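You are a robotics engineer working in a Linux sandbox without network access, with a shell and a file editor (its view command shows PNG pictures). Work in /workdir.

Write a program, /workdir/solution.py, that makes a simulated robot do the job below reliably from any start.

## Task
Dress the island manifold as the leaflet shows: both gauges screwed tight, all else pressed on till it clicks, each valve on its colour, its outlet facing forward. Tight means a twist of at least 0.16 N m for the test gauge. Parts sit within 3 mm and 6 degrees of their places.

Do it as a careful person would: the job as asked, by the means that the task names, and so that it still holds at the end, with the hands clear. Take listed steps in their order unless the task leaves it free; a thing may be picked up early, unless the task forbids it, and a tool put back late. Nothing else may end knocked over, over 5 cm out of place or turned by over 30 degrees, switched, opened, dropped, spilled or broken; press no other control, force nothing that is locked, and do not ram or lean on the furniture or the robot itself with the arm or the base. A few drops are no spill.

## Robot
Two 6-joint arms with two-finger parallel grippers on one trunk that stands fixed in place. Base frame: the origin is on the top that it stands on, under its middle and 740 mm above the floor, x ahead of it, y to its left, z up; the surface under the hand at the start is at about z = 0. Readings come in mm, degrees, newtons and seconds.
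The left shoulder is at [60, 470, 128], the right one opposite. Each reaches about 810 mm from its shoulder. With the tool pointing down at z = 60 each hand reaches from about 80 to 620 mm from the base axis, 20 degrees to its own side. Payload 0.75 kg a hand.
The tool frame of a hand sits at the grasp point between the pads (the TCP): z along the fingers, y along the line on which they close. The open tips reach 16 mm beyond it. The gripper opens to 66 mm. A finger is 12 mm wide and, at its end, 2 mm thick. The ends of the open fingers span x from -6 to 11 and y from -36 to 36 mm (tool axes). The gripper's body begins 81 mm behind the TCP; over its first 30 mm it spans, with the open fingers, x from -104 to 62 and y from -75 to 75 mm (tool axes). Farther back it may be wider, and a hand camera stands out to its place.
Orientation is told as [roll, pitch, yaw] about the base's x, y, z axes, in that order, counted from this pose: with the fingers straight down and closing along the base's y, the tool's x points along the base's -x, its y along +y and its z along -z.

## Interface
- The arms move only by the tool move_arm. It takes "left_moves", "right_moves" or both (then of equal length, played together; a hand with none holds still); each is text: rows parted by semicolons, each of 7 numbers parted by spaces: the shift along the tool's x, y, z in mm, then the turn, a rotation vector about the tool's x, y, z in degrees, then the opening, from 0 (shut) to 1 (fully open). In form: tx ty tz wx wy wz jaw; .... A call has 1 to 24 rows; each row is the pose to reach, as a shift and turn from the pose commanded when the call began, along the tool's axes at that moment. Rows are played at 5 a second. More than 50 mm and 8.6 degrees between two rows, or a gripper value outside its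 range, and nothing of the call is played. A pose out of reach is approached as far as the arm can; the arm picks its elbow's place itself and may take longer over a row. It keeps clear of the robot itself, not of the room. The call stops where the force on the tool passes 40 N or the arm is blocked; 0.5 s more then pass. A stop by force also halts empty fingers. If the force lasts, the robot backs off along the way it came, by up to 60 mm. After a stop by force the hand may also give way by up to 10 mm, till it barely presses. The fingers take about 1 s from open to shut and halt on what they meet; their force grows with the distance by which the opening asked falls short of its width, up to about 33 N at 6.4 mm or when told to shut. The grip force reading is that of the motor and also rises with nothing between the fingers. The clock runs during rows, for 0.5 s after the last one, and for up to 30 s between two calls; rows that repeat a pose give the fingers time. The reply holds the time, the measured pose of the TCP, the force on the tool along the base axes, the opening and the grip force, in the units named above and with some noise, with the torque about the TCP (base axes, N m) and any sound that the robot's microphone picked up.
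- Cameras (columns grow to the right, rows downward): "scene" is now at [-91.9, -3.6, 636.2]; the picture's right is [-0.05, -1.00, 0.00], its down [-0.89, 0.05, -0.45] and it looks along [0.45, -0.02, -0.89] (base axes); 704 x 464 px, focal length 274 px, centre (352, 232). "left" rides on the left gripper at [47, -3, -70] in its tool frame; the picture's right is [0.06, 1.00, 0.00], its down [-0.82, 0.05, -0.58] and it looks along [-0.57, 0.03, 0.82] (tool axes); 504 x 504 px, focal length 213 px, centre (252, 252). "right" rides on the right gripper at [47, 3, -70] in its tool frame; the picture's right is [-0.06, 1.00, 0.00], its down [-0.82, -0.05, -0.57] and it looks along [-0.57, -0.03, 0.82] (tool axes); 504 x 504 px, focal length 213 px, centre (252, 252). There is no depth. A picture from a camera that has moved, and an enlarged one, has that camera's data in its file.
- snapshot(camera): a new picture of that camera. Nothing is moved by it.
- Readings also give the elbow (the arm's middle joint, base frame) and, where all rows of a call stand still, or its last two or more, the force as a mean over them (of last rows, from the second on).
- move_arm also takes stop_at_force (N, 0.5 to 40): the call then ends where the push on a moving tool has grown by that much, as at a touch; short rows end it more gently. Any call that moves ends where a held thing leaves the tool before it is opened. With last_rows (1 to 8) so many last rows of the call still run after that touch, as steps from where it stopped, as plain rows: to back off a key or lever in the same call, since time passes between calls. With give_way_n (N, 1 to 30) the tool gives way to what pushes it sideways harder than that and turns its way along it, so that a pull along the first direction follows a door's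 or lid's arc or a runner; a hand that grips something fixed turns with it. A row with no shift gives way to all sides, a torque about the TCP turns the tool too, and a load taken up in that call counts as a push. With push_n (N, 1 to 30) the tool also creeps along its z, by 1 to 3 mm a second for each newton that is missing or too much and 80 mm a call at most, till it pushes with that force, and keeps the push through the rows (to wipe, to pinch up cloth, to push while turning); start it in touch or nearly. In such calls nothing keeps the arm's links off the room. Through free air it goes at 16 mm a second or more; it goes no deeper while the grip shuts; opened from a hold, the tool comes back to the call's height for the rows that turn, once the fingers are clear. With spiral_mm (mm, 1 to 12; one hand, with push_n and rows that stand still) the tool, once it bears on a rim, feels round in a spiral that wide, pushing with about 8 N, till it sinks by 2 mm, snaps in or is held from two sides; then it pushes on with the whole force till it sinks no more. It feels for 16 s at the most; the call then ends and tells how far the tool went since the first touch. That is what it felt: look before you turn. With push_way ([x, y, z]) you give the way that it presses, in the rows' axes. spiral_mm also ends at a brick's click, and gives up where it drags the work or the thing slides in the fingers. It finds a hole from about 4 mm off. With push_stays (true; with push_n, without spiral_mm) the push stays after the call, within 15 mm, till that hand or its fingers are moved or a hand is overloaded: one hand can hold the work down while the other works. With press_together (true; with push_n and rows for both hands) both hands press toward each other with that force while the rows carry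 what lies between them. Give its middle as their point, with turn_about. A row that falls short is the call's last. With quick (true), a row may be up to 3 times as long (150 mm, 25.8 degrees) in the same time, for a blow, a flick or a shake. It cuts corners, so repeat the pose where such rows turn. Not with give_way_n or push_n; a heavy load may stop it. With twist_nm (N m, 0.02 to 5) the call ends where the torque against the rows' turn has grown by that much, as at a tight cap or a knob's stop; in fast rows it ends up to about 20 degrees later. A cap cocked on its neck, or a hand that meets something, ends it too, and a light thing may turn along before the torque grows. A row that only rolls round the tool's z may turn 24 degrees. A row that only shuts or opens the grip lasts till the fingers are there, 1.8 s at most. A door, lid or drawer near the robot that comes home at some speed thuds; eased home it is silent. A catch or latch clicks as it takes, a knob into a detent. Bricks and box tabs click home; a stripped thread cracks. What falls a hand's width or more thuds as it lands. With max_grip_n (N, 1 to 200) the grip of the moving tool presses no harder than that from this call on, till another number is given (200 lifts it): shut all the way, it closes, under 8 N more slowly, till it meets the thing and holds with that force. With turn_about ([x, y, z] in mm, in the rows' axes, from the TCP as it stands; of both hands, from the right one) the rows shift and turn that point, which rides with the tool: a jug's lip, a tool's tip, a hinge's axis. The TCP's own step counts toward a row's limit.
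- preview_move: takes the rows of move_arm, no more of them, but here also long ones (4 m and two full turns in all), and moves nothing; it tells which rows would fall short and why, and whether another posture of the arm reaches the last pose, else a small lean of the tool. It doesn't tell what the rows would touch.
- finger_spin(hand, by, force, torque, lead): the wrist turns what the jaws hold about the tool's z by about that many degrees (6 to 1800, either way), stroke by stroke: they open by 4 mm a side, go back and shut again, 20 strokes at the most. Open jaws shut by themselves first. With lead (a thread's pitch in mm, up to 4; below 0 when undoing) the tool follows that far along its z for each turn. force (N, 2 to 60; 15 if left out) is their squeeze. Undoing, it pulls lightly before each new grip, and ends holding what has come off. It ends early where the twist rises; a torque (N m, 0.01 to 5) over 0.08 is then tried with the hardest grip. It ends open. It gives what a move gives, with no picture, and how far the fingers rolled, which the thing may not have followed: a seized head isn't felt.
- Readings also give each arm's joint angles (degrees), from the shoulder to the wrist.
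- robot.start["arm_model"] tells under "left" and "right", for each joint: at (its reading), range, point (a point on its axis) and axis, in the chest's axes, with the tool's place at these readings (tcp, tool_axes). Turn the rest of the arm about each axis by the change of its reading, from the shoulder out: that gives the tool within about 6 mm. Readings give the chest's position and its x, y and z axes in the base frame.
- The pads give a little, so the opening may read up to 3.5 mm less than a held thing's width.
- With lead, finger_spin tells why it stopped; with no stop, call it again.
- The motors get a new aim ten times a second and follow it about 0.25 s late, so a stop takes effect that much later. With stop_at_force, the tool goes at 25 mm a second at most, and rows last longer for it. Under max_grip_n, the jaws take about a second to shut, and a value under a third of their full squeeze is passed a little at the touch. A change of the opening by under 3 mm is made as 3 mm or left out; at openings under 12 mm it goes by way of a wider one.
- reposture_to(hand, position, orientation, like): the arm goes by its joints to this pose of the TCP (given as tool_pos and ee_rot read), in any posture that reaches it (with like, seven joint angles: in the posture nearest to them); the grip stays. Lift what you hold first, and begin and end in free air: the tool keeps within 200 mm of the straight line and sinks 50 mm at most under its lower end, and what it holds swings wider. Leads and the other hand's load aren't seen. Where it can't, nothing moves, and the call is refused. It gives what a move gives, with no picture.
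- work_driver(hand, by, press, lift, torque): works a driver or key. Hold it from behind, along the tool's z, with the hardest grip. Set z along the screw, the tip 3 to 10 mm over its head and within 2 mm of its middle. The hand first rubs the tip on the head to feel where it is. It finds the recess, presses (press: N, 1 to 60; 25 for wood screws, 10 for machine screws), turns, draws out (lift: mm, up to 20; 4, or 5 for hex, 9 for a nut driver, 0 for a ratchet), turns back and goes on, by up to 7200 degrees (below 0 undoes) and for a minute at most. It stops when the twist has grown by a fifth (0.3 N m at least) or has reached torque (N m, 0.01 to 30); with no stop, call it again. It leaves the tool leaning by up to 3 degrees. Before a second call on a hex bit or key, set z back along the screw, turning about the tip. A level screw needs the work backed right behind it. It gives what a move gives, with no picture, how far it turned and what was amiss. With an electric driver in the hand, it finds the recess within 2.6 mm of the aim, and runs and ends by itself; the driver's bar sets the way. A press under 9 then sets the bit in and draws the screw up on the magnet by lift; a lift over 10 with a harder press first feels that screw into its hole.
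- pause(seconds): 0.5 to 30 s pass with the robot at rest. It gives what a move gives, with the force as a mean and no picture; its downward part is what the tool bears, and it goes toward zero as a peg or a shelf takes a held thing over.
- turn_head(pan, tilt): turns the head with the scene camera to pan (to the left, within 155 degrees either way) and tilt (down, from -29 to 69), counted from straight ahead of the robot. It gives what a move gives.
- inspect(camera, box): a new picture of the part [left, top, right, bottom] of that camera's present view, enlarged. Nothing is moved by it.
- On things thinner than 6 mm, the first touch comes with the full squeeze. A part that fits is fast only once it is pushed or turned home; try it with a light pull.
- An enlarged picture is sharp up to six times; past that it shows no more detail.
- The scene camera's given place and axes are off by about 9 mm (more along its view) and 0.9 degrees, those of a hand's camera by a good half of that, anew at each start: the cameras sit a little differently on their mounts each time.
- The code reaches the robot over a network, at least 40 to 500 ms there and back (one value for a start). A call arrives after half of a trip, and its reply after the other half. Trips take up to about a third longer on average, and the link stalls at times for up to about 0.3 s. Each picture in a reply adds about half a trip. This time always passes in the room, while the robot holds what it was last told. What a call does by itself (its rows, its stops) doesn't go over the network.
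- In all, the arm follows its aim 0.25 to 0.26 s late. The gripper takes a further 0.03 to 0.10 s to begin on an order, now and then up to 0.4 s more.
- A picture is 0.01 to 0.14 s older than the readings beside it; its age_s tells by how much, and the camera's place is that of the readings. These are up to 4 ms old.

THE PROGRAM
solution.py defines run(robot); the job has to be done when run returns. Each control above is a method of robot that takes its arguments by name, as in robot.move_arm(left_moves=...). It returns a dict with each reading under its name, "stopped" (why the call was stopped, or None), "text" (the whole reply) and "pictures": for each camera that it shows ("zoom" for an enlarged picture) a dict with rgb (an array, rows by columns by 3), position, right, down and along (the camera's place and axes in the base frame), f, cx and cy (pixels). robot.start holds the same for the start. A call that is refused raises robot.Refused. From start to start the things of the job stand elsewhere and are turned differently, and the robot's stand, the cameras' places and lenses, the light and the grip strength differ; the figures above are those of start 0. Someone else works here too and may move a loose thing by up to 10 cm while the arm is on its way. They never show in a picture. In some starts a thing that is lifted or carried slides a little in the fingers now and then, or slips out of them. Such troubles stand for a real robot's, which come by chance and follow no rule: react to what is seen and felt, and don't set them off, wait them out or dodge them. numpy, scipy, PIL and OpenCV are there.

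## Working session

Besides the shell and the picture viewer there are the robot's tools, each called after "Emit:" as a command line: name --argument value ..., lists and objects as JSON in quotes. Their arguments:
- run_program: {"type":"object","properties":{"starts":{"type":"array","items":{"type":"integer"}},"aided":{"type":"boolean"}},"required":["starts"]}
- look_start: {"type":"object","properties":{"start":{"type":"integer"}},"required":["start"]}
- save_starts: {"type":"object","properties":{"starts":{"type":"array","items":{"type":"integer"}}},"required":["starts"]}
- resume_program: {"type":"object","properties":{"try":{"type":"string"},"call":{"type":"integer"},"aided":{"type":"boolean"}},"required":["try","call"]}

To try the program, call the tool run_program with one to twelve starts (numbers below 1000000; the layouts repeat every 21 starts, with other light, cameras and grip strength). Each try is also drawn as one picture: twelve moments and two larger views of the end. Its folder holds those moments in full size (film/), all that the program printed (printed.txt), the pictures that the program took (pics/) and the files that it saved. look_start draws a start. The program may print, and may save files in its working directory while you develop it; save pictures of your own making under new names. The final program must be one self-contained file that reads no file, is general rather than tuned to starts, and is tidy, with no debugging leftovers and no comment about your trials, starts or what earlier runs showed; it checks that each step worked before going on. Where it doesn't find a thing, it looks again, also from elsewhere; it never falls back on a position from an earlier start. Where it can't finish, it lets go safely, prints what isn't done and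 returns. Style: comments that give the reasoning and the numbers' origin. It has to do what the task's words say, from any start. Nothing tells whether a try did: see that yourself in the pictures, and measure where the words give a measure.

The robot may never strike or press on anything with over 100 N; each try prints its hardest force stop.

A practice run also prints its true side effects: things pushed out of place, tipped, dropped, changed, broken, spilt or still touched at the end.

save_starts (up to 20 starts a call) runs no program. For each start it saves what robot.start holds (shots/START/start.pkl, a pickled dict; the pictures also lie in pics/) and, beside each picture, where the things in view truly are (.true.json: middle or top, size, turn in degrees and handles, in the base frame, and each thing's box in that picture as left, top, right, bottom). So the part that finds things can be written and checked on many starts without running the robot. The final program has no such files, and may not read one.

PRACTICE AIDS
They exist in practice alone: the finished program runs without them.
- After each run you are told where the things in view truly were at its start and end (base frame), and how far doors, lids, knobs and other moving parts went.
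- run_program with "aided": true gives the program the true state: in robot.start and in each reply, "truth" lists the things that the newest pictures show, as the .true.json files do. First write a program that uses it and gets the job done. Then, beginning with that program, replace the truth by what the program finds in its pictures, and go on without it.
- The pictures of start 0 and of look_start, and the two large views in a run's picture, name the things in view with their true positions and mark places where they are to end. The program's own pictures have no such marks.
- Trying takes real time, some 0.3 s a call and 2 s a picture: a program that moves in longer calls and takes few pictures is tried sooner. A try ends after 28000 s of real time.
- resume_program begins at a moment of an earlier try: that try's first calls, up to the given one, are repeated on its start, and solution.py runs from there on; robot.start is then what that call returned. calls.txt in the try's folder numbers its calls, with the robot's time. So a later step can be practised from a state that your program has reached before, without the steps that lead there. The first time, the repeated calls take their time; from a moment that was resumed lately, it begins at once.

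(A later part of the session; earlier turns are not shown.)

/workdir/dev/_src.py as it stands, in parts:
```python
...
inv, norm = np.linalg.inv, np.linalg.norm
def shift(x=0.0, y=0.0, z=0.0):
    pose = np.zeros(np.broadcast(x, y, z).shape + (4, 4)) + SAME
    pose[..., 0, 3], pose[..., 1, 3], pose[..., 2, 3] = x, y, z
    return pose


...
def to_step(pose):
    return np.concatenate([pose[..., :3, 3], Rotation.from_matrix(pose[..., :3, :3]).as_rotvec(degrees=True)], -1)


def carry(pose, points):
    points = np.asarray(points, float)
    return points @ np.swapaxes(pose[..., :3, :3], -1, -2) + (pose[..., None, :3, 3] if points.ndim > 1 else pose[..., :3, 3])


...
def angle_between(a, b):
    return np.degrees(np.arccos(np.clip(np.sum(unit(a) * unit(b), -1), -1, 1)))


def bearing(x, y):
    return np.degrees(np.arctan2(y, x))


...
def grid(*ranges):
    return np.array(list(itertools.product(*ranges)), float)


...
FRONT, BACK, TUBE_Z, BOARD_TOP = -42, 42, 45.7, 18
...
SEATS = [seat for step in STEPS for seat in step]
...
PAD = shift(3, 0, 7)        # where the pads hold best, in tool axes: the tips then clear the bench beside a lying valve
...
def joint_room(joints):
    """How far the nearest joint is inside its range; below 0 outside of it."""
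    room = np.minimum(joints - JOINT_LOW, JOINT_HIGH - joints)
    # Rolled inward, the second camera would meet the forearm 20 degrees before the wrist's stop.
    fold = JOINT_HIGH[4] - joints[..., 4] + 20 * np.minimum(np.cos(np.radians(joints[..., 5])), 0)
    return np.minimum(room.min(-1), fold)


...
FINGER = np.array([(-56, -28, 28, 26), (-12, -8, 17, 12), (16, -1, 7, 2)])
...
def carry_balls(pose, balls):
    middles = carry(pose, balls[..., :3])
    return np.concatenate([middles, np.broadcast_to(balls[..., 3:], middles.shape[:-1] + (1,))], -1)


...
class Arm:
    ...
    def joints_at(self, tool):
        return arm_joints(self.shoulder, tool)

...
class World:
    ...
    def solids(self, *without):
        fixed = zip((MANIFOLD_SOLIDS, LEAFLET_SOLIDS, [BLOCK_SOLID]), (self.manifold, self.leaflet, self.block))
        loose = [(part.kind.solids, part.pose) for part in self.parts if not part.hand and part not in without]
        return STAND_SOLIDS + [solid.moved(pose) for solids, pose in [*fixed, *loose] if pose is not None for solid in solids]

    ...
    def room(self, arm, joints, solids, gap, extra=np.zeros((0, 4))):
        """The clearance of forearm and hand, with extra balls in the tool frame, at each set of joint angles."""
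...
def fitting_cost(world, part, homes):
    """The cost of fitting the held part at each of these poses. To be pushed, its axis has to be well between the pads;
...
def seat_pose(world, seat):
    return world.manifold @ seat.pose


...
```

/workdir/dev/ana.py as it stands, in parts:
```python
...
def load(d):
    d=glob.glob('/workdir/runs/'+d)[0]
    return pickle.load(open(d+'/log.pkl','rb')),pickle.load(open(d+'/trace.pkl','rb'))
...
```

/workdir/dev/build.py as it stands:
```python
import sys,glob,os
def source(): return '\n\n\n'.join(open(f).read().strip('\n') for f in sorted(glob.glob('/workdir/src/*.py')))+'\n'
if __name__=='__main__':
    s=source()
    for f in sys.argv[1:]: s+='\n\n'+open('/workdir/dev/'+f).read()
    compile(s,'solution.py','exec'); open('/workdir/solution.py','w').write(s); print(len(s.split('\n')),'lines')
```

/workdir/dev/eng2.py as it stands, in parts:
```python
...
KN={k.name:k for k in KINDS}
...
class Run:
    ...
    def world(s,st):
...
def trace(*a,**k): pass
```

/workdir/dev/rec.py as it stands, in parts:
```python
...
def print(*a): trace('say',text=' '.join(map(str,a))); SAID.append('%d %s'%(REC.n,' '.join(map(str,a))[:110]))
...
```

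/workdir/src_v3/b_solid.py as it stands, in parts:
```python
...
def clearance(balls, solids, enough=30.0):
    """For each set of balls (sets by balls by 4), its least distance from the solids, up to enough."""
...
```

```bash
cd /workdir/dev; export OMP_NUM_THREADS=1 OPENBLAS_NUM_THREADS=1; cat ../src/b_solid.py; cat > t60.py <<'E'
# per fit: seat, hand, tilt, room at home with sparse and dense finger points, outcome
from eng2 import *
DENSE=np.array([(x,y,z,0) for z in np.arange(16,-70,-2.5) for x in np.linspace(*(np.interp(z,FINGER[:,0],FINGER[:,i]) for i in (1,2)),15) for y in (0,np.interp(z,FINGER[:,0],FINGER[:,3]))])
def dense(tool,gap):
    f=DENSE+(0,gap/2,0,0); return carry_balls(tool[None],np.r_[f,f*(1,-1,1,1)])
rows=[]
for d in sorted(sum([glob.glob(f'/workdir/runs/{a}_start*') for a in sys.argv[1:]],[])):
    if not os.path.exists(d+'/trace.pkl'): continue
    R=Run(d); T=R.T
    for i,t in enumerate(T):
        if t['tag']=='do' and t['what']=='fit_part':
            j=next((j for j in range(i+1,len(T)) if T[j]['tag']=='move'),len(T)); seg=T[i:j]
            vs=[s for s in seg if s['tag']=='view']; en=[s for s in seg if s['tag']=='entered']
            if not en: continue
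            v=[s for s in vs if s['n']<=en[-1]['n']][-1]; w=R.world(v['state']); part=next(p for p in w.parts if p.hand); arm=part.hand
            seat=next(s for s in SEATS if s.name==t['args'][0]); spin=t['args'][1]
            tool=seat_pose(w,seat)@spin@inv(part.grip); sol=w.solids()[1:]
            if seat.on: 
                pass
            g=part.width+8
            r0=w.room(arm,arm.joints_at(tool[None]),sol,g)[0]
            r1=min(clearance(dense(tool,gg),sol)[0] for gg in (g,part.width)); r2=min(clearance(dense(shift(z=-3)@tool,gg),sol)[0] for gg in (g,part.width))
            n0,n1=seg[0]['n'],seg[-1]['n']; stops=sum('force' in (e.get('stopped') or '') for e in R.L[n0:n1])
            pr=[s for s in seg if s['tag']=='press']
            rows.append((seat.name,arm.name,angle_between(tool[:3,2],-Z),r0,r1,r2,joint_room(arm.joints_at(tool)),stops,pr[-1]['push'] if pr else 0,pr[-1]['clicks'] if pr else -1,d[14:],n0))
pickle.dump(rows,open('t60.pkl','wb'))
import collections
G=collections.defaultdict(list)
for r in rows: G[r[:2]].append(r)
for k in sorted(G):
    a=np.array([r[2:10] for r in G[k]]); print('%-45s %-5s n %2d tilt %s room %s dense %s stops %d noclick %d'%(*k,len(a),np.percentile(a[:,0],[0,50,100]).round(),np.percentile(a[:,1],[0,50]).round(1),np.percentile(a[:,2],[0,50]).round(1),a[:,5].sum(),(a[:,7]==0).sum()))
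print()
for r in rows:
    if r[7] or r[9]==0 or r[4]<3: print('%-45s %-5s tilt %2.0f room %4.1f dense %4.1f low %4.1f reach %4.1f stops %d push %d clicks %d %s %d'%r)
E
python3 t60.py 029 030
```

```text
# --------------------------------------------------------------------------------------------------
# Room: obstacles are plain solids, and what moves among them is a set of balls.
# --------------------------------------------------------------------------------------------------


class Solid:
    """An obstacle: a box from z = low to high whose upright edges are rounded; with no width, a cylinder."""

    def __init__(self, pose, low, high, radius=0.0, half_x=0.0, half_y=0.0):
        self.pose, self.radius = pose @ shift(z=(low + high) / 2), radius
        self.half = np.array([half_x, half_y, (high - low) / 2])
        self.bounds = np.abs(self.pose[:3, :3]) @ (self.half + (radius, radius, 0))

    def moved(self, pose):
        return Solid(pose @ self.pose, -self.half[2], self.half[2], self.radius, *self.half[:2])

    def balls(self):
        """Small balls that line a cylinder's skin."""
        around, along = grid(range(0, 360, 45), np.linspace(-1, 1, int(self.half[2] / 10) + 2)).T
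        skin = self.pose @ rot_z(around) @ shift(self.radius - 1, 0, along * (self.half[2] - 1))
        return np.c_[skin[:, :3, 3], np.full(len(skin), 1.5)]

    def distance(self, points):
        x, y, z = np.moveaxis(np.abs((points - self.pose[:3, 3]) @ self.pose[:3, :3]) - self.half, -1, 0)
        side = np.hypot(np.maximum(x, 0), np.maximum(y, 0)) + np.minimum(np.maximum(x, y), 0) - self.radius
        return np.hypot(np.maximum(side, 0), np.maximum(z, 0)) + np.minimum(np.maximum(side, z), 0)


def box_solid(pose, x, y, z):
    return Solid(pose @ shift(np.mean(x), np.mean(y)), *z, 0, np.ptp(x) / 2, np.ptp(y) / 2)


def clearance(balls, solids, enough=30.0):
    """For each set of balls (sets by balls by 4), its least distance from the solids, up to enough."""
    least = np.full(len(balls), enough)
    low, high = (balls[..., :3] - balls[..., 3:]).min(1) - enough, (balls[..., :3] + balls[..., 3:]).max(1) + enough
    for solid in solids:
        middle = solid.pose[:3, 3]
        near = np.all((low < middle + solid.bounds) & (high > middle - solid.bounds), 1)
        if near.any():
            least[near] = np.minimum(least[near], (solid.distance(balls[near, :, :3]) - balls[near, :, 3]).min(1))
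    return least
back arrester                                 left  n 10 tilt [15. 31. 46.] room [20.9 26.3] dense [20.9 26. ] stops 0 noclick 0
back arrester                                 right n 14 tilt [14. 45. 46.] room [ 9.9 29.9] dense [ 7.9 29.9] stops 0 noclick 0
back cap                                      right n 23 tilt [ 0.  2. 18.] room [7.1 8.1] dense [3.  4.1] stops 0 noclick 0
back gauge                                    left  n 24 tilt [0. 0. 1.] room [20.9 23. ] dense [17.5 19.9] stops 0 noclick 0
back red handwheel on the red valve           left  n  7 tilt [ 2. 16. 16.] room [9.5 9.7] dense [5.6 6.1] stops 0 noclick 0
back red handwheel on the red valve           right n 16 tilt [ 1. 14. 19.] room [9.4 9.7] dense [5.6 5.9] stops 0 noclick 0
back red handwheel on the yellow valve        left  n  2 tilt [14. 15. 16.] room [9.8 9.8] dense [5.9 6. ] stops 0 noclick 0
back red handwheel on the yellow valve        right n 21 tilt [ 1. 14. 33.] room [ 9. 10.] dense [5.2 6.1] stops 0 noclick 0
back red pipe                                 left  n 24 tilt [0. 1. 1.] room [29.2 30. ] dense [29.2 30. ] stops 0 noclick 0
back red valve                                right n 24 tilt [ 9. 14. 17.] room [10.9 14.6] dense [10.1 13.6] stops 0 noclick 2
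back yellow valve                             left  n  2 tilt [30. 31. 31.] room [12.6 13.3] dense [12.3 12.9] stops 0 noclick 0
back yellow valve                             right n 22 tilt [ 0.  2. 46.] room [11.1 15.3] dense [10.7 14.3] stops 0 noclick 0
front arrester                                left  n  5 tilt [15. 16. 16.] room [30. 30.] dense [30. 30.] stops 0 noclick 0
front arrester                                right n 19 tilt [14. 15. 46.] room [ 9.2 30. ] dense [ 7. 30.] stops 0 noclick 0
front blue handwheel on the blue valve        left  n  1 tilt [2. 2. 2.] room [10.9 10.9] dense [7.5 7.5] stops 0 noclick 0
front blue handwheel on the blue valve        right n 22 tilt [ 1.  3. 14.] room [8.6 9.9] dense [5.  6.3] stops 0 noclick 0
front blue handwheel on the green valve       left  n  1 tilt [36. 36. 36.] room [10.2 10.2] dense [6.3 6.3] stops 0 noclick 0
front blue handwheel on the green valve       right n 28 tilt [ 1.  4. 30.] room [8.8 9.8] dense [4.9 6. ] stops 0 noclick 0
front blue handwheel on the white valve       left  n  1 tilt [45. 45. 45.] room [3.8 3.8] dense [2.3 2.3] stops 2 noclick 0
front blue handwheel on the white valve       right n 21 tilt [ 1. 15. 36.] room [8.5 9.8] dense [4.5 6.3] stops 0 noclick 0
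front blue pipe                               left  n 24 tilt [0. 1. 2.] room [30. 30.] dense [30. 30.] stops 0 noclick 0
front blue valve                              right n 24 tilt [11. 15. 21.] room [10.  13.8] dense [ 9.  12.7] stops 0 noclick 1
front gauge                                   left  n 24 tilt [0. 0. 2.] room [21.1 22.9] dense [17.8 20. ] stops 0 noclick 0
front green valve                             right n 24 tilt [0. 2. 9.] room [12.6 16.2] dense [11.4 15.4] stops 0 noclick 0
front white valve                             right n 23 tilt [ 0.  1. 45.] room [ 8.4 14.6] dense [ 4.3 13.6] stops 0 noclick 0

back red valve                                right tilt  9 room 12.1 dense 10.8 low  7.9 reach 25.2 stops 0 push 42 clicks 0 029_start40 470
front blue valve                              right tilt 16 room 10.0 dense  9.0 low  6.1 reach 24.5 stops 0 push 50 clicks 0 030_start37 569
back red valve                                right tilt 13 room 14.5 dense 13.8 low 10.8 reach 14.8 stops 0 push 54 clicks 0 030_start42 441
front blue handwheel on the white valve       left  tilt 45 room  3.8 dense  2.3 low -0.6 reach 12.3 stops 2 push 50 clicks 1 030_start62 1354
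```

```bash
cd /workdir/dev; export OMP_NUM_THREADS=1 OPENBLAS_NUM_THREADS=1; cat ../src/d_see.py; cat > t61.py <<'E'
# weak locates: ev, share, count, and where the part was found next
from eng2 import *
for d in sorted(sum([glob.glob(f'/workdir/runs/{a}_start*') for a in sys.argv[1:]],[])):
    if not os.path.exists(d+'/trace.pkl'): continue
    R=Run(d); T=R.T
    for i,t in enumerate(T):
        if t['tag']=='locate' and (t['ev']<0.45 or t['share']<0.5):
            k=KN[t['kind']]; P=(t['before']@k.middle)[:3,3]
            nx=[s for s in T[i:] if s['tag']=='do' and s['what']=='take' and s['kind']==t['kind']]
            v=R.byn[t['n']]
            print('%-12s %4d %-15s ev %5.2f shows %4.0f share %.2f count %3d moved %4.1f slope %2.0f'%(d[14:],t['n'],t['kind'],t['ev'],t['shows'],t['share'],t['count'],norm((t['pose']@k.middle)[:3,3]-P),angle_between(P-v['pose'][:3,3],-Z)),'next take at',[round(norm(s['place']-P)) for s in nx[:2]])
E
python3 t61.py 028 029 030
```

```text
# --------------------------------------------------------------------------------------------------
# Seeing: a picture's colours are read as materials, and shapes are fitted to it.
# --------------------------------------------------------------------------------------------------

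WOOD_TINT = np.array([1.0, 0.825, 0.635], np.float32)       # the bench top, measured against the leaflet's white
BIN_LOW, BIN_STEP, BIN_COUNT = np.array([0.05, 0.0, -2.6]), np.array([0.008, 0.008, 0.15]), np.array([96, 90, 26])


def colour_features(colour):
    """Share of red, share of blue and log brightness. The small floor calms the grain in dark pixels."""
    total = colour.sum(-1) + 0.09
    return np.stack([(colour[..., 0] + 0.03) / total, (colour[..., 2] + 0.03) / total, np.log(total / 2.55)], -1)


def colour_bins(colour):
    cell = np.clip(((colour_features(colour) - BIN_LOW) / BIN_STEP).astype(np.int32), 0, BIN_COUNT - 1)
    return (cell[..., 0] * BIN_COUNT[1] + cell[..., 1]) * BIN_COUNT[2] + cell[..., 2]


def likelihood_table():
    """Log likelihood of each colour bin under each material. WOOD and OTHER stand for any background."""
    centres = BIN_LOW + (np.indices(BIN_COUNT).reshape(3, -1).T + 0.5) * BIN_STEP
    density = np.zeros((OTHER + 1, len(centres)))
    for material, weight, mean, spread, (a, b, c) in COLOURS:
        covariance = np.outer(spread, spread) * [[1, a, b], [a, 1, c], [b, c, 1]]
        square = np.sum((centres - mean) @ inv(covariance) * (centres - mean), 1)
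        density[material] += weight * np.exp(-square / 2) / np.sqrt(np.linalg.det(2 * np.pi * covariance))
    clutter = density[:OTHER].mean(0)
    density[WOOD] = density[OTHER] = 0.8 * density[WOOD] + 0.1 * density[BOARD] + 0.05 * density[BLACK] + 0.05 * clutter
    return np.log(density + 0.15).astype(np.float32)


LIKELIHOOD = likelihood_table()
LIKELIEST = LIKELIHOOD.argmax(0)
EVIDENCE = np.clip(LIKELIHOOD - LIKELIHOOD[WOOD], -2, 2) / 2     # for a material against the background, -1 to 1


def camera_pose(picture):
    axes = np.array([picture["right"], picture["down"], picture["along"]], float).T
    return from_step([*picture["position"], *Rotation.from_matrix(axes).as_rotvec(degrees=True)])


class View:
    """A picture, where it was taken from, and the robot's own parts that may stand in it."""

    def __init__(self, picture, pose, wood_rgb, screens=()):
        self.pose, self.screens = pose, list(screens)
        self.focal, self.centre = picture["f"], np.array([picture["cx"], picture["cy"]]) - 0.5
        self.colour = cv2.GaussianBlur(picture["rgb"].astype(np.float32), (0, 0), 0.7) * (WOOD_TINT / np.float32(wood_rgb))
        self.size = np.array(self.colour.shape[1::-1])
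        self.bins = colour_bins(self.colour)
        self.uncover()

    @property
    def eye(self):
        return self.pose[:3, 3]

    def project(self, points):
        local = (points - self.eye) @ self.pose[:3, :3]
        return self.focal * local[..., :2] / np.maximum(local[..., 2:], 1e-3) + self.centre

    def rays(self, pixels):
        return unit(np.c_[(pixels - self.centre) / self.focal, np.ones(len(pixels))]) @ self.pose[:3, :3].T

    def holds(self, pixels, margin=0):
        return np.all((pixels >= margin) & (pixels <= self.size - 1 - margin), -1)

    def on_level(self, pixels, height):
        rays = self.rays(pixels)
        return self.eye + rays * (height - self.eye[2]) / np.minimum(rays[:, 2:], -1e-3)

    def cover(self, things, nearer=0, but=None):
        """Note, for every fourth pixel, how far away the things block the sight; less nearer, but not on one material."""
        columns, rows = np.meshgrid(*(np.arange(2, size + 2, 4) for size in self.size))
        depth, material, _ = cast_all(things, self.eye, self.rays(np.c_[columns.ravel(), rows.ravel()] - 0.5))
        self.depth = np.minimum(self.depth, (depth - nearer * (material != but)).reshape(rows.shape))

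    def uncover(self):
        self.depth = np.full((self.size[::-1] + 3) // 4, np.inf)

    def per_mm(self, point):
        return self.focal / max((point - self.eye) @ self.pose[:3, 2], 20)


def placed(group, pose):
    return [(shape, pose @ local) for shape, local in group]


def expected_edges(things, view, others):
    """Where edges between two materials should show: points, picture normals and both materials."""
    points, ways = [], []
    for shape, pose in things:
        local, way = shape.contour(carry(inv(pose), view.eye))
        points.append(carry(pose, local))
        ways.append(way @ pose[:3, :3].T * shape.spacing)
    points, ways = np.concatenate(points), np.concatenate(ways)
    pixels = view.project(points)
    along = view.project(points + ways) - pixels
    # Samples closer than 3 px tell nothing new: thin them out evenly.
    keep = view.holds(pixels, 4) & (np.arange(len(points)) * 0.618034 % 1 < norm(along, axis=1) / 3)
    points, ways, pixels, normals = points[keep], ways[keep], pixels[keep], unit(along[keep] @ [[0, 1], [-1, 0]])
    beside = pixels[:, None] + normals[:, None] * np.array([-2.2, -0.6, 0.6, 2.2])[:, None]
    hits = cast_all(things + others + view.screens, view.eye, view.rays(beside.reshape(-1, 2)))
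    depth, material, owner = (values.reshape(-1, 4) for values in hits)
    material[material == OTHER] = WOOD
    front = np.where(depth[:, 1] < depth[:, 2], 1, 2)[:, None]
    distance = norm(points - view.eye, axis=1)
    # Beside an edge that runs along the line of sight, the depth changes that much faster.
    slant = np.maximum(np.sin(np.radians(angle_between(ways, points - view.eye))), 0.2)
    shows = ((np.abs(np.take_along_axis(depth, front, 1)[:, 0] - distance) * slant < 2 + 6 * np.sqrt(distance / view.focal))
             & (np.take_along_axis(owner, front, 1)[:, 0] < len(things)) & ((distance - depth.min(1)) * slant < 14)
             & (material[:, 0] == material[:, 1]) & (material[:, 2] == material[:, 3]) & (material[:, 1] != material[:, 2]))
    return points[shows], normals[shows], material[shows, 1:3]


def find_edges(view, pixels, normals, materials, reach):
    """Search up to reach px along each normal for a colour step between the two materials; NaN for none."""
    steps = np.arange(-reach - 3, reach + 4)
    line = pixels[:, None] + normals[:, None] * steps[:, None]
    aside = (normals @ [[0, 1.2], [-1.2, 0]])[:, None]
    colour = sum(cv2.remap(view.colour, np.float32(line + side * aside), None, cv2.INTER_LINEAR,
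                           borderMode=cv2.BORDER_REPLICATE) for side in (-1, 0, 1)) / 3
    bins = colour_bins(colour)
    vote = np.clip(LIKELIHOOD[materials[:, :1], bins] - LIKELIHOOD[materials[:, 1:], bins], -2, 2) / 2
    before = (vote[:, :-6] + vote[:, 1:-5]) / 2
    after = (vote[:, 5:-1] + vote[:, 6:]) / 2
    slope = norm(colour[:, 2:] - colour[:, :-2], axis=2)
    left, here, right = slope[:, 1:-3], slope[:, 2:-2], slope[:, 3:-1]
    score = before - after + here / (here.max(1, keepdims=True) + 0.02) - 0.7 * (steps[3:-3] / reach) ** 2
    score[(here < left) | (here < right) | (here < 0.04) | (before - after < 0.7)] = -np.inf
    rows, best = np.arange(len(pixels)), score.argmax(1)
    left, here, right = left[rows, best], here[rows, best], right[rows, best]
    offset = best - reach + 0.5 * (left - right) / np.minimum(left - 2 * here + right, -1e-6)
    return np.where(np.isfinite(score[rows, best]), offset, np.nan)


class Fit:
    """pose; share of the expected edges that were found in place; their number; the step's covariance."""

    def __init__(self, pose, share, count, covariance):
        self.pose, self.share, self.count, self.covariance = pose, share, count, covariance

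    @property
    def doubt(self):
        return np.sqrt(np.diag(self.covariance))


def fit_edges(group, pose, views, others, frame, sigma, reaches, spin=True):
    """Move a rigid group of shapes from pose till its edges lie on those in the views.

    sigma is how far it may be off: three shifts along and three turns about the axes of frame. reaches are the search
    lengths of the rounds, in mm at the group. Without spin, it isn't turned about its own z."""
    first, step, prior = pose, np.zeros(6), np.diag(1 / np.square(sigma, dtype=float))
    if not spin:
        axis = pose[:3, 2] @ frame[:3, :3]
        prior[3:, 3:] += 1e4 * np.outer(axis, axis)
    information, share, count = prior, 0.0, 0
    for reach_mm in reaches:
        found, expected = [], 0
        for view in views:
            points, normals, materials = expected_edges(placed(group, pose), view, others)
            if len(points) < 6:
                continue
            pixels = view.project(points)
            scale = view.focal / np.median(norm(points - view.eye, axis=1))
            reach = int(np.clip(np.ceil(reach_mm * scale), 2, 40))
            offset = find_edges(view, pixels, normals, materials, reach)
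            hit = np.isfinite(offset)
            expected += len(points)
            # An edge is good to half a pixel, and the shapes to 0.12 mm.
            found.append((view, carry(inv(pose), points[hit]), normals[hit], np.sum(pixels * normals, 1)[hit] + offset[hit],
                          np.hypot(0.5, 0.12 * scale), reach))
        if not expected:
            break
        for tighten in (2, 3, 5, 8):
            moved = frame @ from_step(step)
            information, pull, count = prior.copy(), -prior @ step, 0
            for view, local, normals, target, noise, reach in found:
                points = carry(pose, local)
                miss = target - np.sum(view.project(points) * normals, 1)
                seen = (points - view.eye) @ view.pose[:3, :3]
                slope = np.c_[normals, -np.sum(normals * seen[:, :2], 1) / seen[:, 2]] * view.focal / seen[:, 2:]
                slope = slope @ view.pose[:3, :3].T @ frame[:3, :3]
                jacobian = np.c_[slope, np.radians(np.cross((points - moved[:3, 3]) @ frame[:3, :3], slope))]
                width = max(reach / tighten, 1.3 * noise)
                # Neighbouring samples err alike: count about four as one.
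                weight = 1 / (1 + (miss / width) ** 2) ** 2 / (4 * noise ** 2)
                information += jacobian.T @ (jacobian * weight[:, None])
                pull += jacobian.T @ (weight * miss)
                count += np.sum(np.abs(miss) < 2.5 * noise)
            step = step + np.linalg.solve(information, pull)
            pose = frame @ from_step(step) @ inv(frame) @ first
        share = count / expected
    return Fit(pose, share, count, np.linalg.inv(information))


def skin(shape, eye, rays_across):
    """Points spread evenly over the shape as seen from eye, their materials and the mm2 that each stands for."""
    way = unit(shape.middle - eye)
    across = unit(np.cross(way, np.eye(3)[np.abs(way).argmin()]))
    pitch = 2.2 * shape.radius / rays_across
    cells = grid(span(1.1 * shape.radius, pitch), span(1.1 * shape.radius, pitch))
    rays = unit(shape.middle + cells[:, :1] * across + cells[:, 1:] * np.cross(way, across) - eye)
    depth, material = shape.cast(eye, rays)
    keep = np.isfinite(depth) & (material != OTHER) & (material != BOARD)
    return eye + rays[keep] * depth[keep, None], material[keep], pitch ** 2


@functools.cache
def far_skin(shape, direction):
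    return skin(shape, shape.middle + 500 * unit(np.array(direction)), 20)


def skin_in_view(shape, pose, view):
    """The same for a small thing, in the base frame; kept for directions some 14 degrees apart."""
    direction = unit(carry(inv(pose), view.eye) - shape.middle)
    points, materials, area = far_skin(shape, tuple(np.round(4 * direction)))
    return carry(pose, points), materials, area


def evidence(view, points, materials):
    """For each point, how much its pixel speaks for its material (0 where it can't be seen), and whether it can."""
    pixels = view.project(points)
    column, row = np.moveaxis(np.clip(pixels + 0.5, 0, view.size - 1).astype(int), -1, 0)
    shows = view.holds(pixels) & (norm(points - view.eye, axis=-1) < view.depth[row // 4, column // 4] + 3)
    return EVIDENCE[materials, view.bins[row, column]] * shows, shows


028_start21    68 gauge           ev  0.98 shows 2277 share 0.02 count   4 moved  1.7 slope 19 next take at [1, 591]
028_start21    82 gauge           ev  0.96 shows 2327 share 0.48 count  82 moved  0.5 slope 26 next take at [592, 591]
028_start21   132 gauge           ev  0.90 shows 2327 share 0.22 count  46 moved  2.2 slope 23 next take at [2, 591]
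028_start21   136 gauge           ev  0.90 shows 2327 share 0.32 count  66 moved  0.2 slope 22 next take at [590, 592]
028_start21   157 gauge           ev -0.76 shows 2277 share 0.00 count   0 moved 19.8 slope 19 next take at [76, 79]
028_start21   164 gauge           ev  1.00 shows 2227 share 0.15 count  27 moved 10.1 slope 70 next take at [5, 4]
028_start21   168 gauge           ev  0.95 shows 2252 share 0.35 count  79 moved  1.4 slope 60 next take at [3, 1]
028_start21   172 gauge           ev  0.99 shows 2227 share 0.24 count  42 moved  2.8 slope 68 next take at [3, 2]
028_start21   219 gauge           ev  0.95 shows 2277 share 0.42 count  92 moved  3.2 slope 59 next take at [2, 3]
028_start21   223 gauge           ev  1.00 shows 2227 share 0.11 count  20 moved  7.7 slope 69 next take at [1, 4]
028_start21   228 gauge           ev  0.96 shows 2277 share 0.46 count 106 moved  1.3 slope 59 next take at [4, 1]
028_start21   233 gauge           ev  1.00 shows 2227 share 0.21 count  37 moved  0.6 slope 68 next take at [5, 2]
028_start21   283 gauge           ev  0.95 shows 2277 share 0.42 count  96 moved  2.3 slope 59 next take at [3, 1]
028_start21   287 gauge           ev  0.99 shows 2227 share 0.21 count  37 moved  1.7 slope 69 next take at [1, 2]
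028_start21   292 gauge           ev  0.93 shows 2277 share 0.42 count  92 moved  0.8 slope 60 next take at [2, 1]
028_start21   296 gauge           ev  1.00 shows 2227 share 0.26 count  46 moved  1.1 slope 69 next take at [3, 0]
028_start21   345 gauge           ev  0.96 shows 2277 share 0.44 count  99 moved  2.4 slope 59 next take at [3, 0]
028_start21   350 gauge           ev  1.00 shows 2227 share 0.23 count  40 moved  1.5 slope 68 next take at [1, 3]
028_start21   356 gauge           ev  0.95 shows 2277 share 0.43 count  96 moved  3.2 slope 60 next take at [3, 2]
028_start21   360 gauge           ev  1.00 shows 2227 share 0.17 count  29 moved  1.9 slope 69 next take at [6, 1]
028_start21   408 gauge           ev  0.96 shows 2277 share 0.40 count  92 moved  5.3 slope 59 next take at [5, 79]
028_start21   413 gauge           ev  1.00 shows 2227 share 0.24 count  42 moved  0.6 slope 69 next take at [1, 77]
028_start21   423 gauge           ev  0.80 shows 2227 share 0.46 count  97 moved  1.1 slope 54 next take at [75, 76]
028_start21   595 arrester        ev  0.35 shows  844 share 0.75 count  88 moved  0.6 slope 78 next take at [11]
028_start21   608 arrester        ev  0.38 shows  909 share 0.80 count  97 moved  0.3 slope 77 next take at []
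< truncated lines 254-327 >
..._start32  2634 gauge           ev  0.97 shows 2277 share 0.25 count  56 moved  0.9 slope 18 next take at [468, 468]
028_start32  2730 gauge           ev  0.95 shows 2277 share 0.18 count  41 moved  2.4 slope 17 next take at [0, 468]
028_start32  2778 gauge           ev  1.00 shows 2277 share 0.26 count  57 moved  3.0 slope 18 next take at [468, 468]
028_start32  2826 gauge           ev  0.97 shows 2277 share 0.05 count  10 moved  1.5 slope 18 next take at [1, 468]
028_start32  2873 gauge           ev  0.96 shows 2277 share 0.15 count  34 moved  0.7 slope 17 next take at [468, 468]
028_start32  2967 gauge           ev  0.97 shows 2277 share 0.23 count  50 moved  3.2 slope 19 next take at [0, 468]
028_start32  3014 gauge           ev  0.99 shows 2277 share 0.25 count  53 moved  3.1 slope 19 next take at [468, 468]
028_start32  3059 gauge           ev  0.97 shows 2277 share 0.14 count  31 moved  1.2 slope 18 next take at [1, 806]
028_start32  3105 gauge           ev  0.96 shows 2277 share 0.06 count  13 moved  1.2 slope 18 next take at [807, 468]
028_start32  3156 gauge           ev -0.68 shows 1577 share 0.02 count   4 moved 17.5 slope 38 next take at [483, 483]
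028_start32  3250 gauge           ev  1.00 shows 2277 share 0.24 count  50 moved  2.9 slope 19 next take at [0, 468]
028_start32  3296 gauge           ev  0.99 shows 2277 share 0.16 count  34 moved  3.4 slope 19 next take at [468, 468]
028_start32  3346 gauge           ev  0.97 shows 2277 share 0.15 count  31 moved  1.4 slope 19 next take at [1, 468]
028_start32  3393 gauge           ev  0.97 shows 2327 share 0.29 count  64 moved  0.4 slope 18 next take at [468]
028_start32  3485 gauge           ev  0.98 shows 2277 share 0.21 count  44 moved  3.2 slope 20 next take at []
028_start33    70 gauge           ev  0.99 shows 2277 share 0.29 count  61 moved  5.9 slope 20 next take at [4, 488]
028_start33    84 gauge           ev  0.96 shows 2327 share 0.32 count  56 moved  0.0 slope 27 next take at [484, 483]
028_start33   131 gauge           ev  0.97 shows 2277 share 0.23 count  48 moved  2.4 slope 21 next take at [1, 2]
028_start33   153 gauge           ev  0.98 shows 2277 share 0.28 count  59 moved  1.0 slope 21 next take at [2, 1]
028_start33   207 gauge           ev  0.98 shows 2277 share 0.14 count  30 moved  2.4 slope 21 next take at [2, 0]
028_start33   217 gauge           ev  0.99 shows 2277 share 0.30 count  64 moved  1.3 slope 21 next take at [2, 0]
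028_start33   270 gauge           ev  0.99 shows 2277 share 0.26 count  56 moved  2.6 slope 21 next take at [2, 0]
028_start33   280 gauge           ev  0.99 shows 2277 share 0.29 count  61 moved  1.1 slope 20 next take at [2, 0]
028_start33   335 gauge           ev  0.99 shows 2277 share 0.27 count  61 moved  2.6 slope 19 next take at [1, 0]
028_start33   345 gauge           ev  0.98 shows 2277 share 0.03 count   7 moved  2.1 slope 20 next take at [1, 486]
028_start33   398 gauge           ev  0.99 shows 2277 share 0.38 count  82 moved  2.8 slope 21 next take at [487, 484]
028_start33   402 gauge           ev  0.96 shows 2327 share 0.31 count  56 moved  0.5 slope 28 next take at [486, 483]
028_start33   418 gauge           ev  0.99 shows 2277 share 0.29 count  60 moved  4.5 slope 21 next take at [4, 3]
028_start33   433 gauge           ev  0.95 shows 2327 share 0.25 count  45 moved  0.7 slope 27 next take at [2, 4]
028_start33   479 gauge           ev  0.98 shows 2277 share 0.42 count  91 moved  1.2 slope 19 next take at [3, 1]
028_start33   483 gauge           ev  0.97 shows 2327 share 0.08 count  14 moved  0.7 slope 27 next take at [4, 2]
028_start33  1268 gauge           ev  0.96 shows 2277 share 0.33 count  72 moved  4.6 slope 19 next take at [2, 4]
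028_start33  1272 gauge           ev  0.82 shows 2352 share 0.16 count  28 moved  0.3 slope 28 next take at [2, 1]
028_start33  1337 gauge           ev  0.97 shows 2277 share 0.34 count  72 moved  2.6 slope 20 next take at [2, 1]
028_start33  1342 gauge           ev  0.94 shows 2352 share 0.07 count  13 moved  1.3 slope 27 next take at [1, 3]
028_start33  1355 gauge           ev  0.96 shows 2277 share 0.35 count  76 moved  0.9 slope 20 next take at [3, 1]
028_start33  1362 gauge           ev  0.93 shows 2352 share 0.31 count  55 moved  0.3 slope 27 next take at [3, 1]
028_start33  1385 gauge           ev  0.99 shows 2277 share 0.37 count  78 moved  4.4 slope 19 next take at [2, 4]
028_start33  1389 gauge           ev  0.94 shows 2277 share 0.10 count  18 moved  0.5 slope 27 next take at [2, 1]
028_start33  1452 gauge           ev  0.97 shows 2277 share 0.34 count  71 moved  2.5 slope 21 next take at [1, 0]
028_start33  1456 gauge           ev  0.93 shows 2352 share 0.12 count  21 moved  0.8 slope 28 next take at [1, 3]
028_start33  1469 gauge           ev  0.96 shows 2277 share 0.24 count  53 moved  0.9 slope 19 next take at [1, 0]
028_start33  1529 gauge           ev  0.97 shows 2277 share 0.21 count  46 moved  2.3 slope 20 next take at [1]
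028_start33  1541 gauge           ev  0.96 shows 2277 share 0.36 count  77 moved  1.2 slope 19 next take at []
028_start34    54 gauge           ev  0.92 shows 2327 share 0.43 count  71 moved  0.1 slope 27 next take at [80, 161]
028_start34   145 gauge           ev  0.99 shows 2277 share 0.13 count  28 moved  2.9 slope 20 next take at [2, 1]
028_start34   160 gauge           ev  0.93 shows 2302 share 0.26 count  44 moved  1.5 slope 28 next take at [0, 3]
028_start34   208 gauge           ev  0.99 shows 2277 share 0.30 count  64 moved  2.8 slope 19 next take at [3, 1]
028_start34   215 gauge           ev  0.99 shows 2277 share 0.39 count  86 moved  2.3 slope 20 next take at [2]
028_start34   220 gauge           ev  0.97 shows 2302 share 0.05 count   8 moved  1.6 slope 27 next take at [1]
028_start34   388 arrester        ev  0.44 shows 1559 share 0.80 count 111 moved  0.8 slope 67 next take at [574]
028_start34   394 arrester        ev  0.13 shows  942 share 0.65 count  81 moved  0.6 slope 78 next take at [574]
028_start35   130 gauge           ev  0.93 shows 2252 share 0.02 count   4 moved  0.9 slope 38 next take at [0, 1]
028_start35   136 gauge           ev  0.92 shows 2277 share 0.47 count  91 moved  2.9 slope 30 next take at [1, 1]
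028_start35   141 gauge           ev  0.96 shows 2277 share 0.04 count   7 moved  0.2 slope 38 next take at [2, 3]
028_start35   201 gauge           ev  0.94 shows 2252 share 0.04 count   7 moved  0.4 slope 38 next take at [0, 1]
028_start35   206 gauge           ev  0.93 shows 2252 share 0.19 count  36 moved  2.9 slope 30 next take at [1, 1]
028_start35   262 gauge           ev  0.90 shows 2252 share 0.28 count  54 moved  0.5 slope 37 next take at [0, 1]
028_start35   268 gauge           ev  0.93 shows 2277 share 0.48 count  91 moved  2.9 slope 31 next take at [1, 1]
028_start35   273 gauge           ev  0.91 shows 2277 share 0.05 count  10 moved  0.3 slope 38 next take at [2, 3]
028_start35   331 gauge           ev  0.92 shows 2252 share 0.04 count   7 moved  0.3 slope 38 next take at [1, 1]
028_start35   337 gauge           ev  0.94 shows 2277 share 0.44 count  83 moved  2.0 slope 31 next take at [1, 3]
028_start35   341 gauge           ev  0.99 shows 2277 share 0.04 count   8 moved  0.7 slope 38 next take at [1, 1]
028_start35   393 gauge           ev  0.94 shows 2277 share 0.43 count  84 moved  1.8 slope 30 next take at [2, 0]
028_start35   399 gauge           ev  0.95 shows 2302 share 0.06 count  11 moved  0.2 slope 38 next take at [0, 2]
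028_start35   409 gauge           ev  0.92 shows 2252 share 0.03 count   5 moved  1.3 slope 38 next take at [1, 3]
028_start35   462 gauge           ev  0.99 shows 2252 share 0.07 count  14 moved  2.2 slope 31 next take at [2, 0]
028_start35   470 gauge           ev  0.91 shows 2277 share 0.01 count   2 moved  1.1 slope 38 next take at [1, 1]
028_start35  1254 blue handwheel  ev  0.97 shows  939 share 0.34 count  54 moved  0.6 slope 26 next take at [489]
028_start35  1336 gauge           ev  0.98 shows 2277 share 0.12 count  26 moved  1.7 slope 18 next take at [1, 0]
028_start35  1346 gauge           ev  0.98 shows 2277 share 0.45 count 102 moved  0.9 slope 18 next take at [1, 0]
028_start35  1350 gauge           ev  0.92 shows 2277 share 0.06 count  11 moved  1.0 slope 24 next take at [1, 1]
028_start35  1406 gauge           ev  0.97 shows 2277 share 0.07 count  16 moved  1.6 slope 17 next take at [1, 0]
028_start35  1417 gauge           ev  0.96 shows 2277 share 0.46 count 103 moved  1.1 slope 17 next take at [1, 1]
028_start35  1422 gauge           ev  0.92 shows 2327 share 0.09 count  16 moved  0.7 slope 24 next take at [1, 0]
028_start35  1485 gauge           ev  0.90 shows 2327 share 0.10 count  18 moved  0.7 slope 24 next take at [0, 1]
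028_start35  1490 gauge           ev  0.97 shows 2277 share 0.05 count  11 moved  0.5 slope 17 next take at [2, 1]
028_start35  1545 gauge           ev  0.97 shows 2277 share 0.31 count  70 moved  1.2 slope 18 next take at [1, 0]
028_start35  1550 gauge           ev  0.93 shows 2252 share 0.08 count  14 moved  0.7 slope 24 next take at [0, 1]
028_start35  1554 gauge           ev  0.97 shows 2277 share 0.48 count 106 moved  0.3 slope 17 next take at [1, 0]
028_start35  1558 gauge           ev  0.93 shows 2327 share 0.09 count  16 moved  0.5 slope 24 next take at [1, 0]
028_start35  1622 gauge           ev  0.93 shows 2277 share 0.05 count   9 moved  1.2 slope 24 next take at [0, 1]
028_start35  1626 gauge           ev  0.98 shows 2277 share 0.49 count 109 moved  0.4 slope 17 next take at [1, 0]
028_start35  1630 gauge           ev  0.95 shows 2277 share 0.11 count  19 moved  1.6 slope 24 next take at [1, 1]
028_start35  1687 gauge           ev  0.98 shows 2277 share 0.18 count  41 moved  1.7 slope 17 next take at [1]
028_start35  1690 gauge           ev  0.97 shows 2277 share 0.05 count  12 moved  0.2 slope 17 next take at []
028_start36    53 gauge           ev  0.91 shows 2277 share 0.39 count  70 moved  0.4 slope 29 next take at [336, 334]
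028_start36    68 gauge           ev  0.95 shows 2302 share 0.40 count  88 moved  1.8 slope 18 next take at [2, 1]
028_start36    76 gauge           ev  0.97 shows 2277 share 0.40 count  87 moved  0.6 slope 19 next take at [1, 442]
028_start36   165 gauge           ev  0.98 shows 2277 share 0.36 count  76 moved  1.7 slope 19 next take at []
028_start36   296 cap             ev -1.00 shows  555 share 0.00 count   0 moved  8.5 slope 21 next take at [77]
028_start36   306 cap             ev  0.95 shows  627 share 0.36 count  27 moved  1.5 slope 72 next take at []
029_start24   317 arrester        ev  0.30 shows  909 share 0.75 count  69 moved  0.4 slope 78 next take at [637]
029_start24   364 arrester        ev  0.40 shows 1786 share 0.63 count 144 moved  0.8 slope 46 next take at []
029_start27    70 blue valve      ev  0.42 shows 1340 share 0.78 count 153 moved  0.4 slope 61 next take at [329]
029_start37   372 arrester        ev -1.00 shows 1851 share 0.00 count   0 moved 19.8 slope 31 next take at [102]
029_start38   335 arrester        ev  0.44 shows 1786 share 0.62 count 142 moved  0.4 slope 47 next take at [548]
029_start39    49 gauge           ev -0.23 shows 2277 share 0.09 count  15 moved 19.4 slope 21 next take at [47, 116]
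029_start39   331 arrester        ev  0.18 shows  942 share 0.73 count  66 moved  1.1 slope 80 next take at [678]
029_start40   147 gauge           ev  0.96 shows 2277 share 0.43 count  74 moved  0.2 slope 28 next take at [206, 206]
029_start41   164 gauge           ev -0.98 shows 2277 share 0.02 count   4 moved 17.1 slope 21 next take at [102]
029_start41   359 arrester        ev  0.31 shows 1591 share 0.69 count  89 moved  3.2 slope 67 next take at [425]
029_start41   364 arrester        ev  0.12 shows  909 share 0.76 count  81 moved  1.6 slope 78 next take at [426]
029_start43   328 arrester        ev  0.29 shows 1494 share 0.55 count  65 moved  1.1 slope 69 next take at [587]
029_start43   332 arrester        ev  0.12 shows  909 share 0.62 count  54 moved  1.2 slope 80 next take at [586]
029_start43   363 arrester        ev  0.44 shows 2078 share 0.74 count 164 moved  0.5 slope 36 next take at []
029_start43   367 arrester        ev  0.34 shows 1786 share 0.66 count 165 moved  1.0 slope 49 next take at []
029_start53   313 arrester        ev  0.37 shows  942 share 0.90 count  82 moved  0.7 slope 14 next take at [597, 496]
029_start53   348 arrester        ev -1.00 shows 1656 share 0.00 count   0 moved 18.4 slope  2 next take at [103]
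030_start41    87 gauge           ev  0.90 shows 2277 share 0.44 count  82 moved  0.7 slope 30 next take at [122, 143]
030_start41   359 arrester        ev  0.33 shows 1526 share 0.65 count  85 moved  3.7 slope 68 next take at [425]
030_start41   366 arrester        ev  0.17 shows  942 share 0.70 count  73 moved  1.1 slope 78 next take at [426]
030_start42   287 cap             ev -1.00 shows  555 share 0.00 count   0 moved  8.9 slope 21 next take at [82]
030_start42   370 arrester        ev  0.39 shows  942 share 0.77 count 118 moved  0.2 slope 75 next take at []
030_start44   150 gauge           ev -0.53 shows 2252 share 0.05 count   9 moved 21.5 slope 21 next take at [57]
030_start44   340 arrester        ev  0.25 shows 1656 share 0.53 count  94 moved  1.2 slope 63 next take at [1, 631]
030_start44   351 arrester        ev  0.41 shows 1559 share 0.55 count  96 moved  1.0 slope 64 next take at [630]
030_start44   356 arrester        ev  0.35 shows  909 share 0.46 count  73 moved  0.6 slope 76 next take at [631]
030_start45   336 arrester        ev  0.36 shows  909 share 0.68 count  48 moved  0.9 slope 82 next take at [638]
030_start45   384 arrester        ev  0.39 shows 1786 share 0.62 count 140 moved  0.2 slope 44 next take at []
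030_start61   926 blue handwheel  ev -1.00 shows  911 share 0.00 count   0 moved 19.8 slope  9 next take at [83]
030_start62   358 arrester        ev  0.17 shows 1591 share 0.47 count  59 moved  4.1 slope 67 next take at [2, 425]
030_start62   371 arrester        ev  0.16 shows 1526 share 0.48 count  60 moved  4.1 slope 69 next take at [427, 359]
030_start62   467 arrester        ev -0.94 shows 1689 share 0.01 count   2 moved 14.1 slope 13 next take at [68, 425]
030_start62   557 arrester        ev  0.33 shows 1559 share 0.49 count  58 moved  1.5 slope 70 next take at [357, 359]
030_start62   561 arrester        ev  0.09 shows  877 share 0.62 count  61 moved  0.6 slope 79 next take at [358, 359]
030_start62   692 arrester        ev  0.13 shows 1591 share 0.41 count  47 moved  2.8 slope 70 next take at [2, 0]
030_start62   705 arrester        ev  0.18 shows 1591 share 0.47 count  64 moved  3.2 slope 67 next take at [2, 0]
030_start62   801 arrester        ev  0.10 shows 1559 share 0.44 count  51 moved  2.9 slope 69 next take at [2, 0]
030_start62   814 arrester        ev  0.17 shows 1591 share 0.53 count  73 moved  3.0 slope 67 next take at [2]
```

```bash
cd /workdir/dev; export OMP_NUM_THREADS=1 OPENBLAS_NUM_THREADS=1; for r in 54 57; do python3 ana.py 030_start$r | grep -n -B3 -A4 "SAY.*slid" | cut -c1-150; done; python3 - <<'E'
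from eng2 import *
for r in ('030_start54','030_start57'):
    R=Run(r)
    n=[t['n'] for t in R.T if t['tag']=='say' and 'slid' in t['text']][0]
    for t in R.T:
        if n-30<t['n']<=n+1 and t['tag'] in('held',) and t['kind']=='cap':
            g=t['grip']; h=inv(g); print(r,t['n'],t['share'].round(2),t['count'],to_step(g).round(1),'pad',(h@PAD)[:3,3].round(1),'lean',bearing(-g[2,2],g[0,2]).round(1))
        if n-30<t['n']<=n+1 and t['tag'] in('hover','entered','press'): print('  ',t['n'],t['tag'],t['miss'].round(1),t.get('push'),t.get('force'))
ev=[]
for d in glob.glob('/workdir/runs/0[23][09]_start*'):
    if os.path.exists(d+'/trace.pkl') and d[14:17] in('029','030'):
        ev+=[(round(t['ev'],2),t['kind'],round(t['shows'])) for t in pickle.load(open(d+'/trace.pkl','rb')) if t['tag']=='other' and t['shows']>400 and t['ev']<0.35]
print(sorted(ev))
E
```

```text
13-243  476 fit_part blue pipe [392, 344, 61]  | calls 29 pics 8 sim 44 cpu 3
14-272  520 take cap [297, -337, 15] ('right', 13) | calls 12 pics 3 sim 23 cpu 1
15-284  542 fit_part cap [297, -337, 15]  | calls 3 pics 2 sim 4 cpu 1
16:287 SAY back cap: the cap has slid in the fingers | calls 1 pics 0
17-288  550 fit_part cap [297, -337, 15]  | calls 27 pics 8 sim 44 cpu 4
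18-315  594 take arrester [315, -247, 12] ('right', 46) | calls 11 pics 3 sim 19 cpu 1
19-326  613 hand_over arrester [314, -246, 12] ('left', 39) | calls 21 pics 5 sim 42 cpu 1
20-347  654 fit_part arrester [314, -246, 12]  | calls 29 pics 8 sim 50 cpu 4
12-252  444 fit_part blue pipe [386, 260, 61]  | calls 28 pics 8 sim 42 cpu 4
13-280  486 take cap [162, -153, 15] ('right', 12) | calls 11 pics 3 sim 20 cpu 1
14-291  506 fit_part cap [162, -154, 15]  | calls 12 pics 4 sim 20 cpu 1
15:303 SAY back cap: the cap has slid in the fingers | calls 2 pics 0
16-305  529 fit_part cap [162, -154, 15]  | calls 26 pics 8 sim 38 cpu 4
17-331  567 take arrester [144, -337, 12] ('right', 35) | calls 12 pics 3 sim 19 cpu 1
18-343  586 fit_part arrester [143, -336, 12]  | calls 24 pics 8 sim 32 cpu 4
19-367  618 take arrester [282, 266, 12] ('left', 55) | calls 14 pics 3 sim 25 cpu 1
   258 entered [   0.1    0.    -4.8   -0.4    0.2 -180. ] 0 [-0.1, -1.0, 4.5]
   259 press [-0.4 -0.3 12.2] 6 [1.4, -3.1, 5.0]
   260 press [0.  0.3 4.3] 10 [1.1, -0.6, 3.5]
   261 press [-0.   0.3 -0.1] 14 [3.4, -5.1, 17.1]
   262 press [-0.1  0.5 -0.1] 18 [-0.5, -1.4, 16.6]
   263 press [-0.1  0.6 -0.2] 22 [2.2, -2.7, 19.5]
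   264 press [-0.2  0.6 -0.3] 26 [2.6, -4.3, 24.5]
   265 press [-0.2  0.6 -0.4] 30 [0.4, -1.9, 24.9]
   266 press [-0.3  0.6 -0.4] 34 [-2.1, 3.1, 23.8]
   267 press [-0.2  0.1 -1.4] 38 [1.4, -3.5, 30.4]
030_start54 284 0.81 52 [   3.6   -1.6   21.7 -127.2  126.5   -0.2] pad [-1.5  0.7 14.7] lean 0.5
030_start54 287 0.7 119 [   4.3   -2.    22.5  126.4 -125.7   -4.1] pad [-1.8  0.5 15.5] lean -3.0
   287 hover [-2.4 -0.3 20.3 -3.8 -0.3  0.3] None None
   274 press [-0.1  1.5 -0.2] 18 [1.6, -0.6, 18.0]
   275 press [ 0.1  0.5 -1.1] 22 [1.1, -2.7, 19.5]
030_start57 291 0.84 75 [   3.4    0.1   18.9 -173.5   46.2   -0.8] pad [-0.4  0.4 11.9] lean 0.6
030_start57 296 0.73 125 [  3.2  -0.1  20.4 173.4 -46.2  -4.2] pad [ 0.3 -0.3 13.4] lean -2.7
   296 hover [-0.4 -0.6 19.1 -1.7 -3.1  0.2] None None
030_start57 303 0.69 120 [  4.2  -0.3  20.1 172.9 -46.   -8.5] pad [-0.1 -0.1 13.2] lean -5.5
   303 hover [ 0.2 -0.4  0.2 -1.  -2.4  0.1] None None
[(np.float64(0.13), 'blue handwheel', 651), (np.float64(0.31), 'blue valve', 951), (np.float64(0.31), 'red handwheel', 772), (np.float64(0.35), 'blue valve', 1340), (np.float64(0.35), 'red valve', 476)]
```

```bash
cd /workdir/dev; export OMP_NUM_THREADS=1 OPENBLAS_NUM_THREADS=1; python3 - <<'E'
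from eng2 import *
for r,n in (('030_start54',287),('030_start57',303)):
    R=Run(r)
    t=[t for t in R.T if t['n']==n and t['tag']=='held'][0]
    do=[t for t in R.T if t['n']<n and t['tag']=='do'][-1]
    w=R.world(R.byn[n]['state']); part=next(p for p in w.parts if p.hand); arm=part.hand
    seat=next(s for s in SEATS if s.name==do['args'][0]); spin=do['args'][1]
    for g in (part.grip,t['grip']):
        part.grip=g; tool=seat_pose(w,seat)@spin@inv(g)
        tubes = carry(w.manifold, grid((FRONT, BACK), range(-175, 176, 25), [TUBE_Z]))
        seen = carry(inv(shift(z=30) @ tool[None] @ arm.mount), tubes)
        print(r,fitting_cost(w,part,(seat_pose(w,seat)@spin)[None]),np.mean(np.abs(seen[..., :2]).max(-1) < 1.1 * seen[..., 2], -1),arm.joints_at(tool).round(),joint_room(arm.joints_at(tool)))
E
```

```text
030_start54 [47.93] [0.23] [47. 22. 87.  1. 71. 76.] 44.421045681065806
030_start54 [inf] [0.2] [48. 21. 88. -3. 70. 79.] 45.13919218882175
030_start57 [47.05] [0.23] [48. 20. 90. -3. 70. 94.] 45.78141121422777
030_start57 [inf] [0.17] [50. 20. 90. -6. 70. 96.] 45.82889153926805
```

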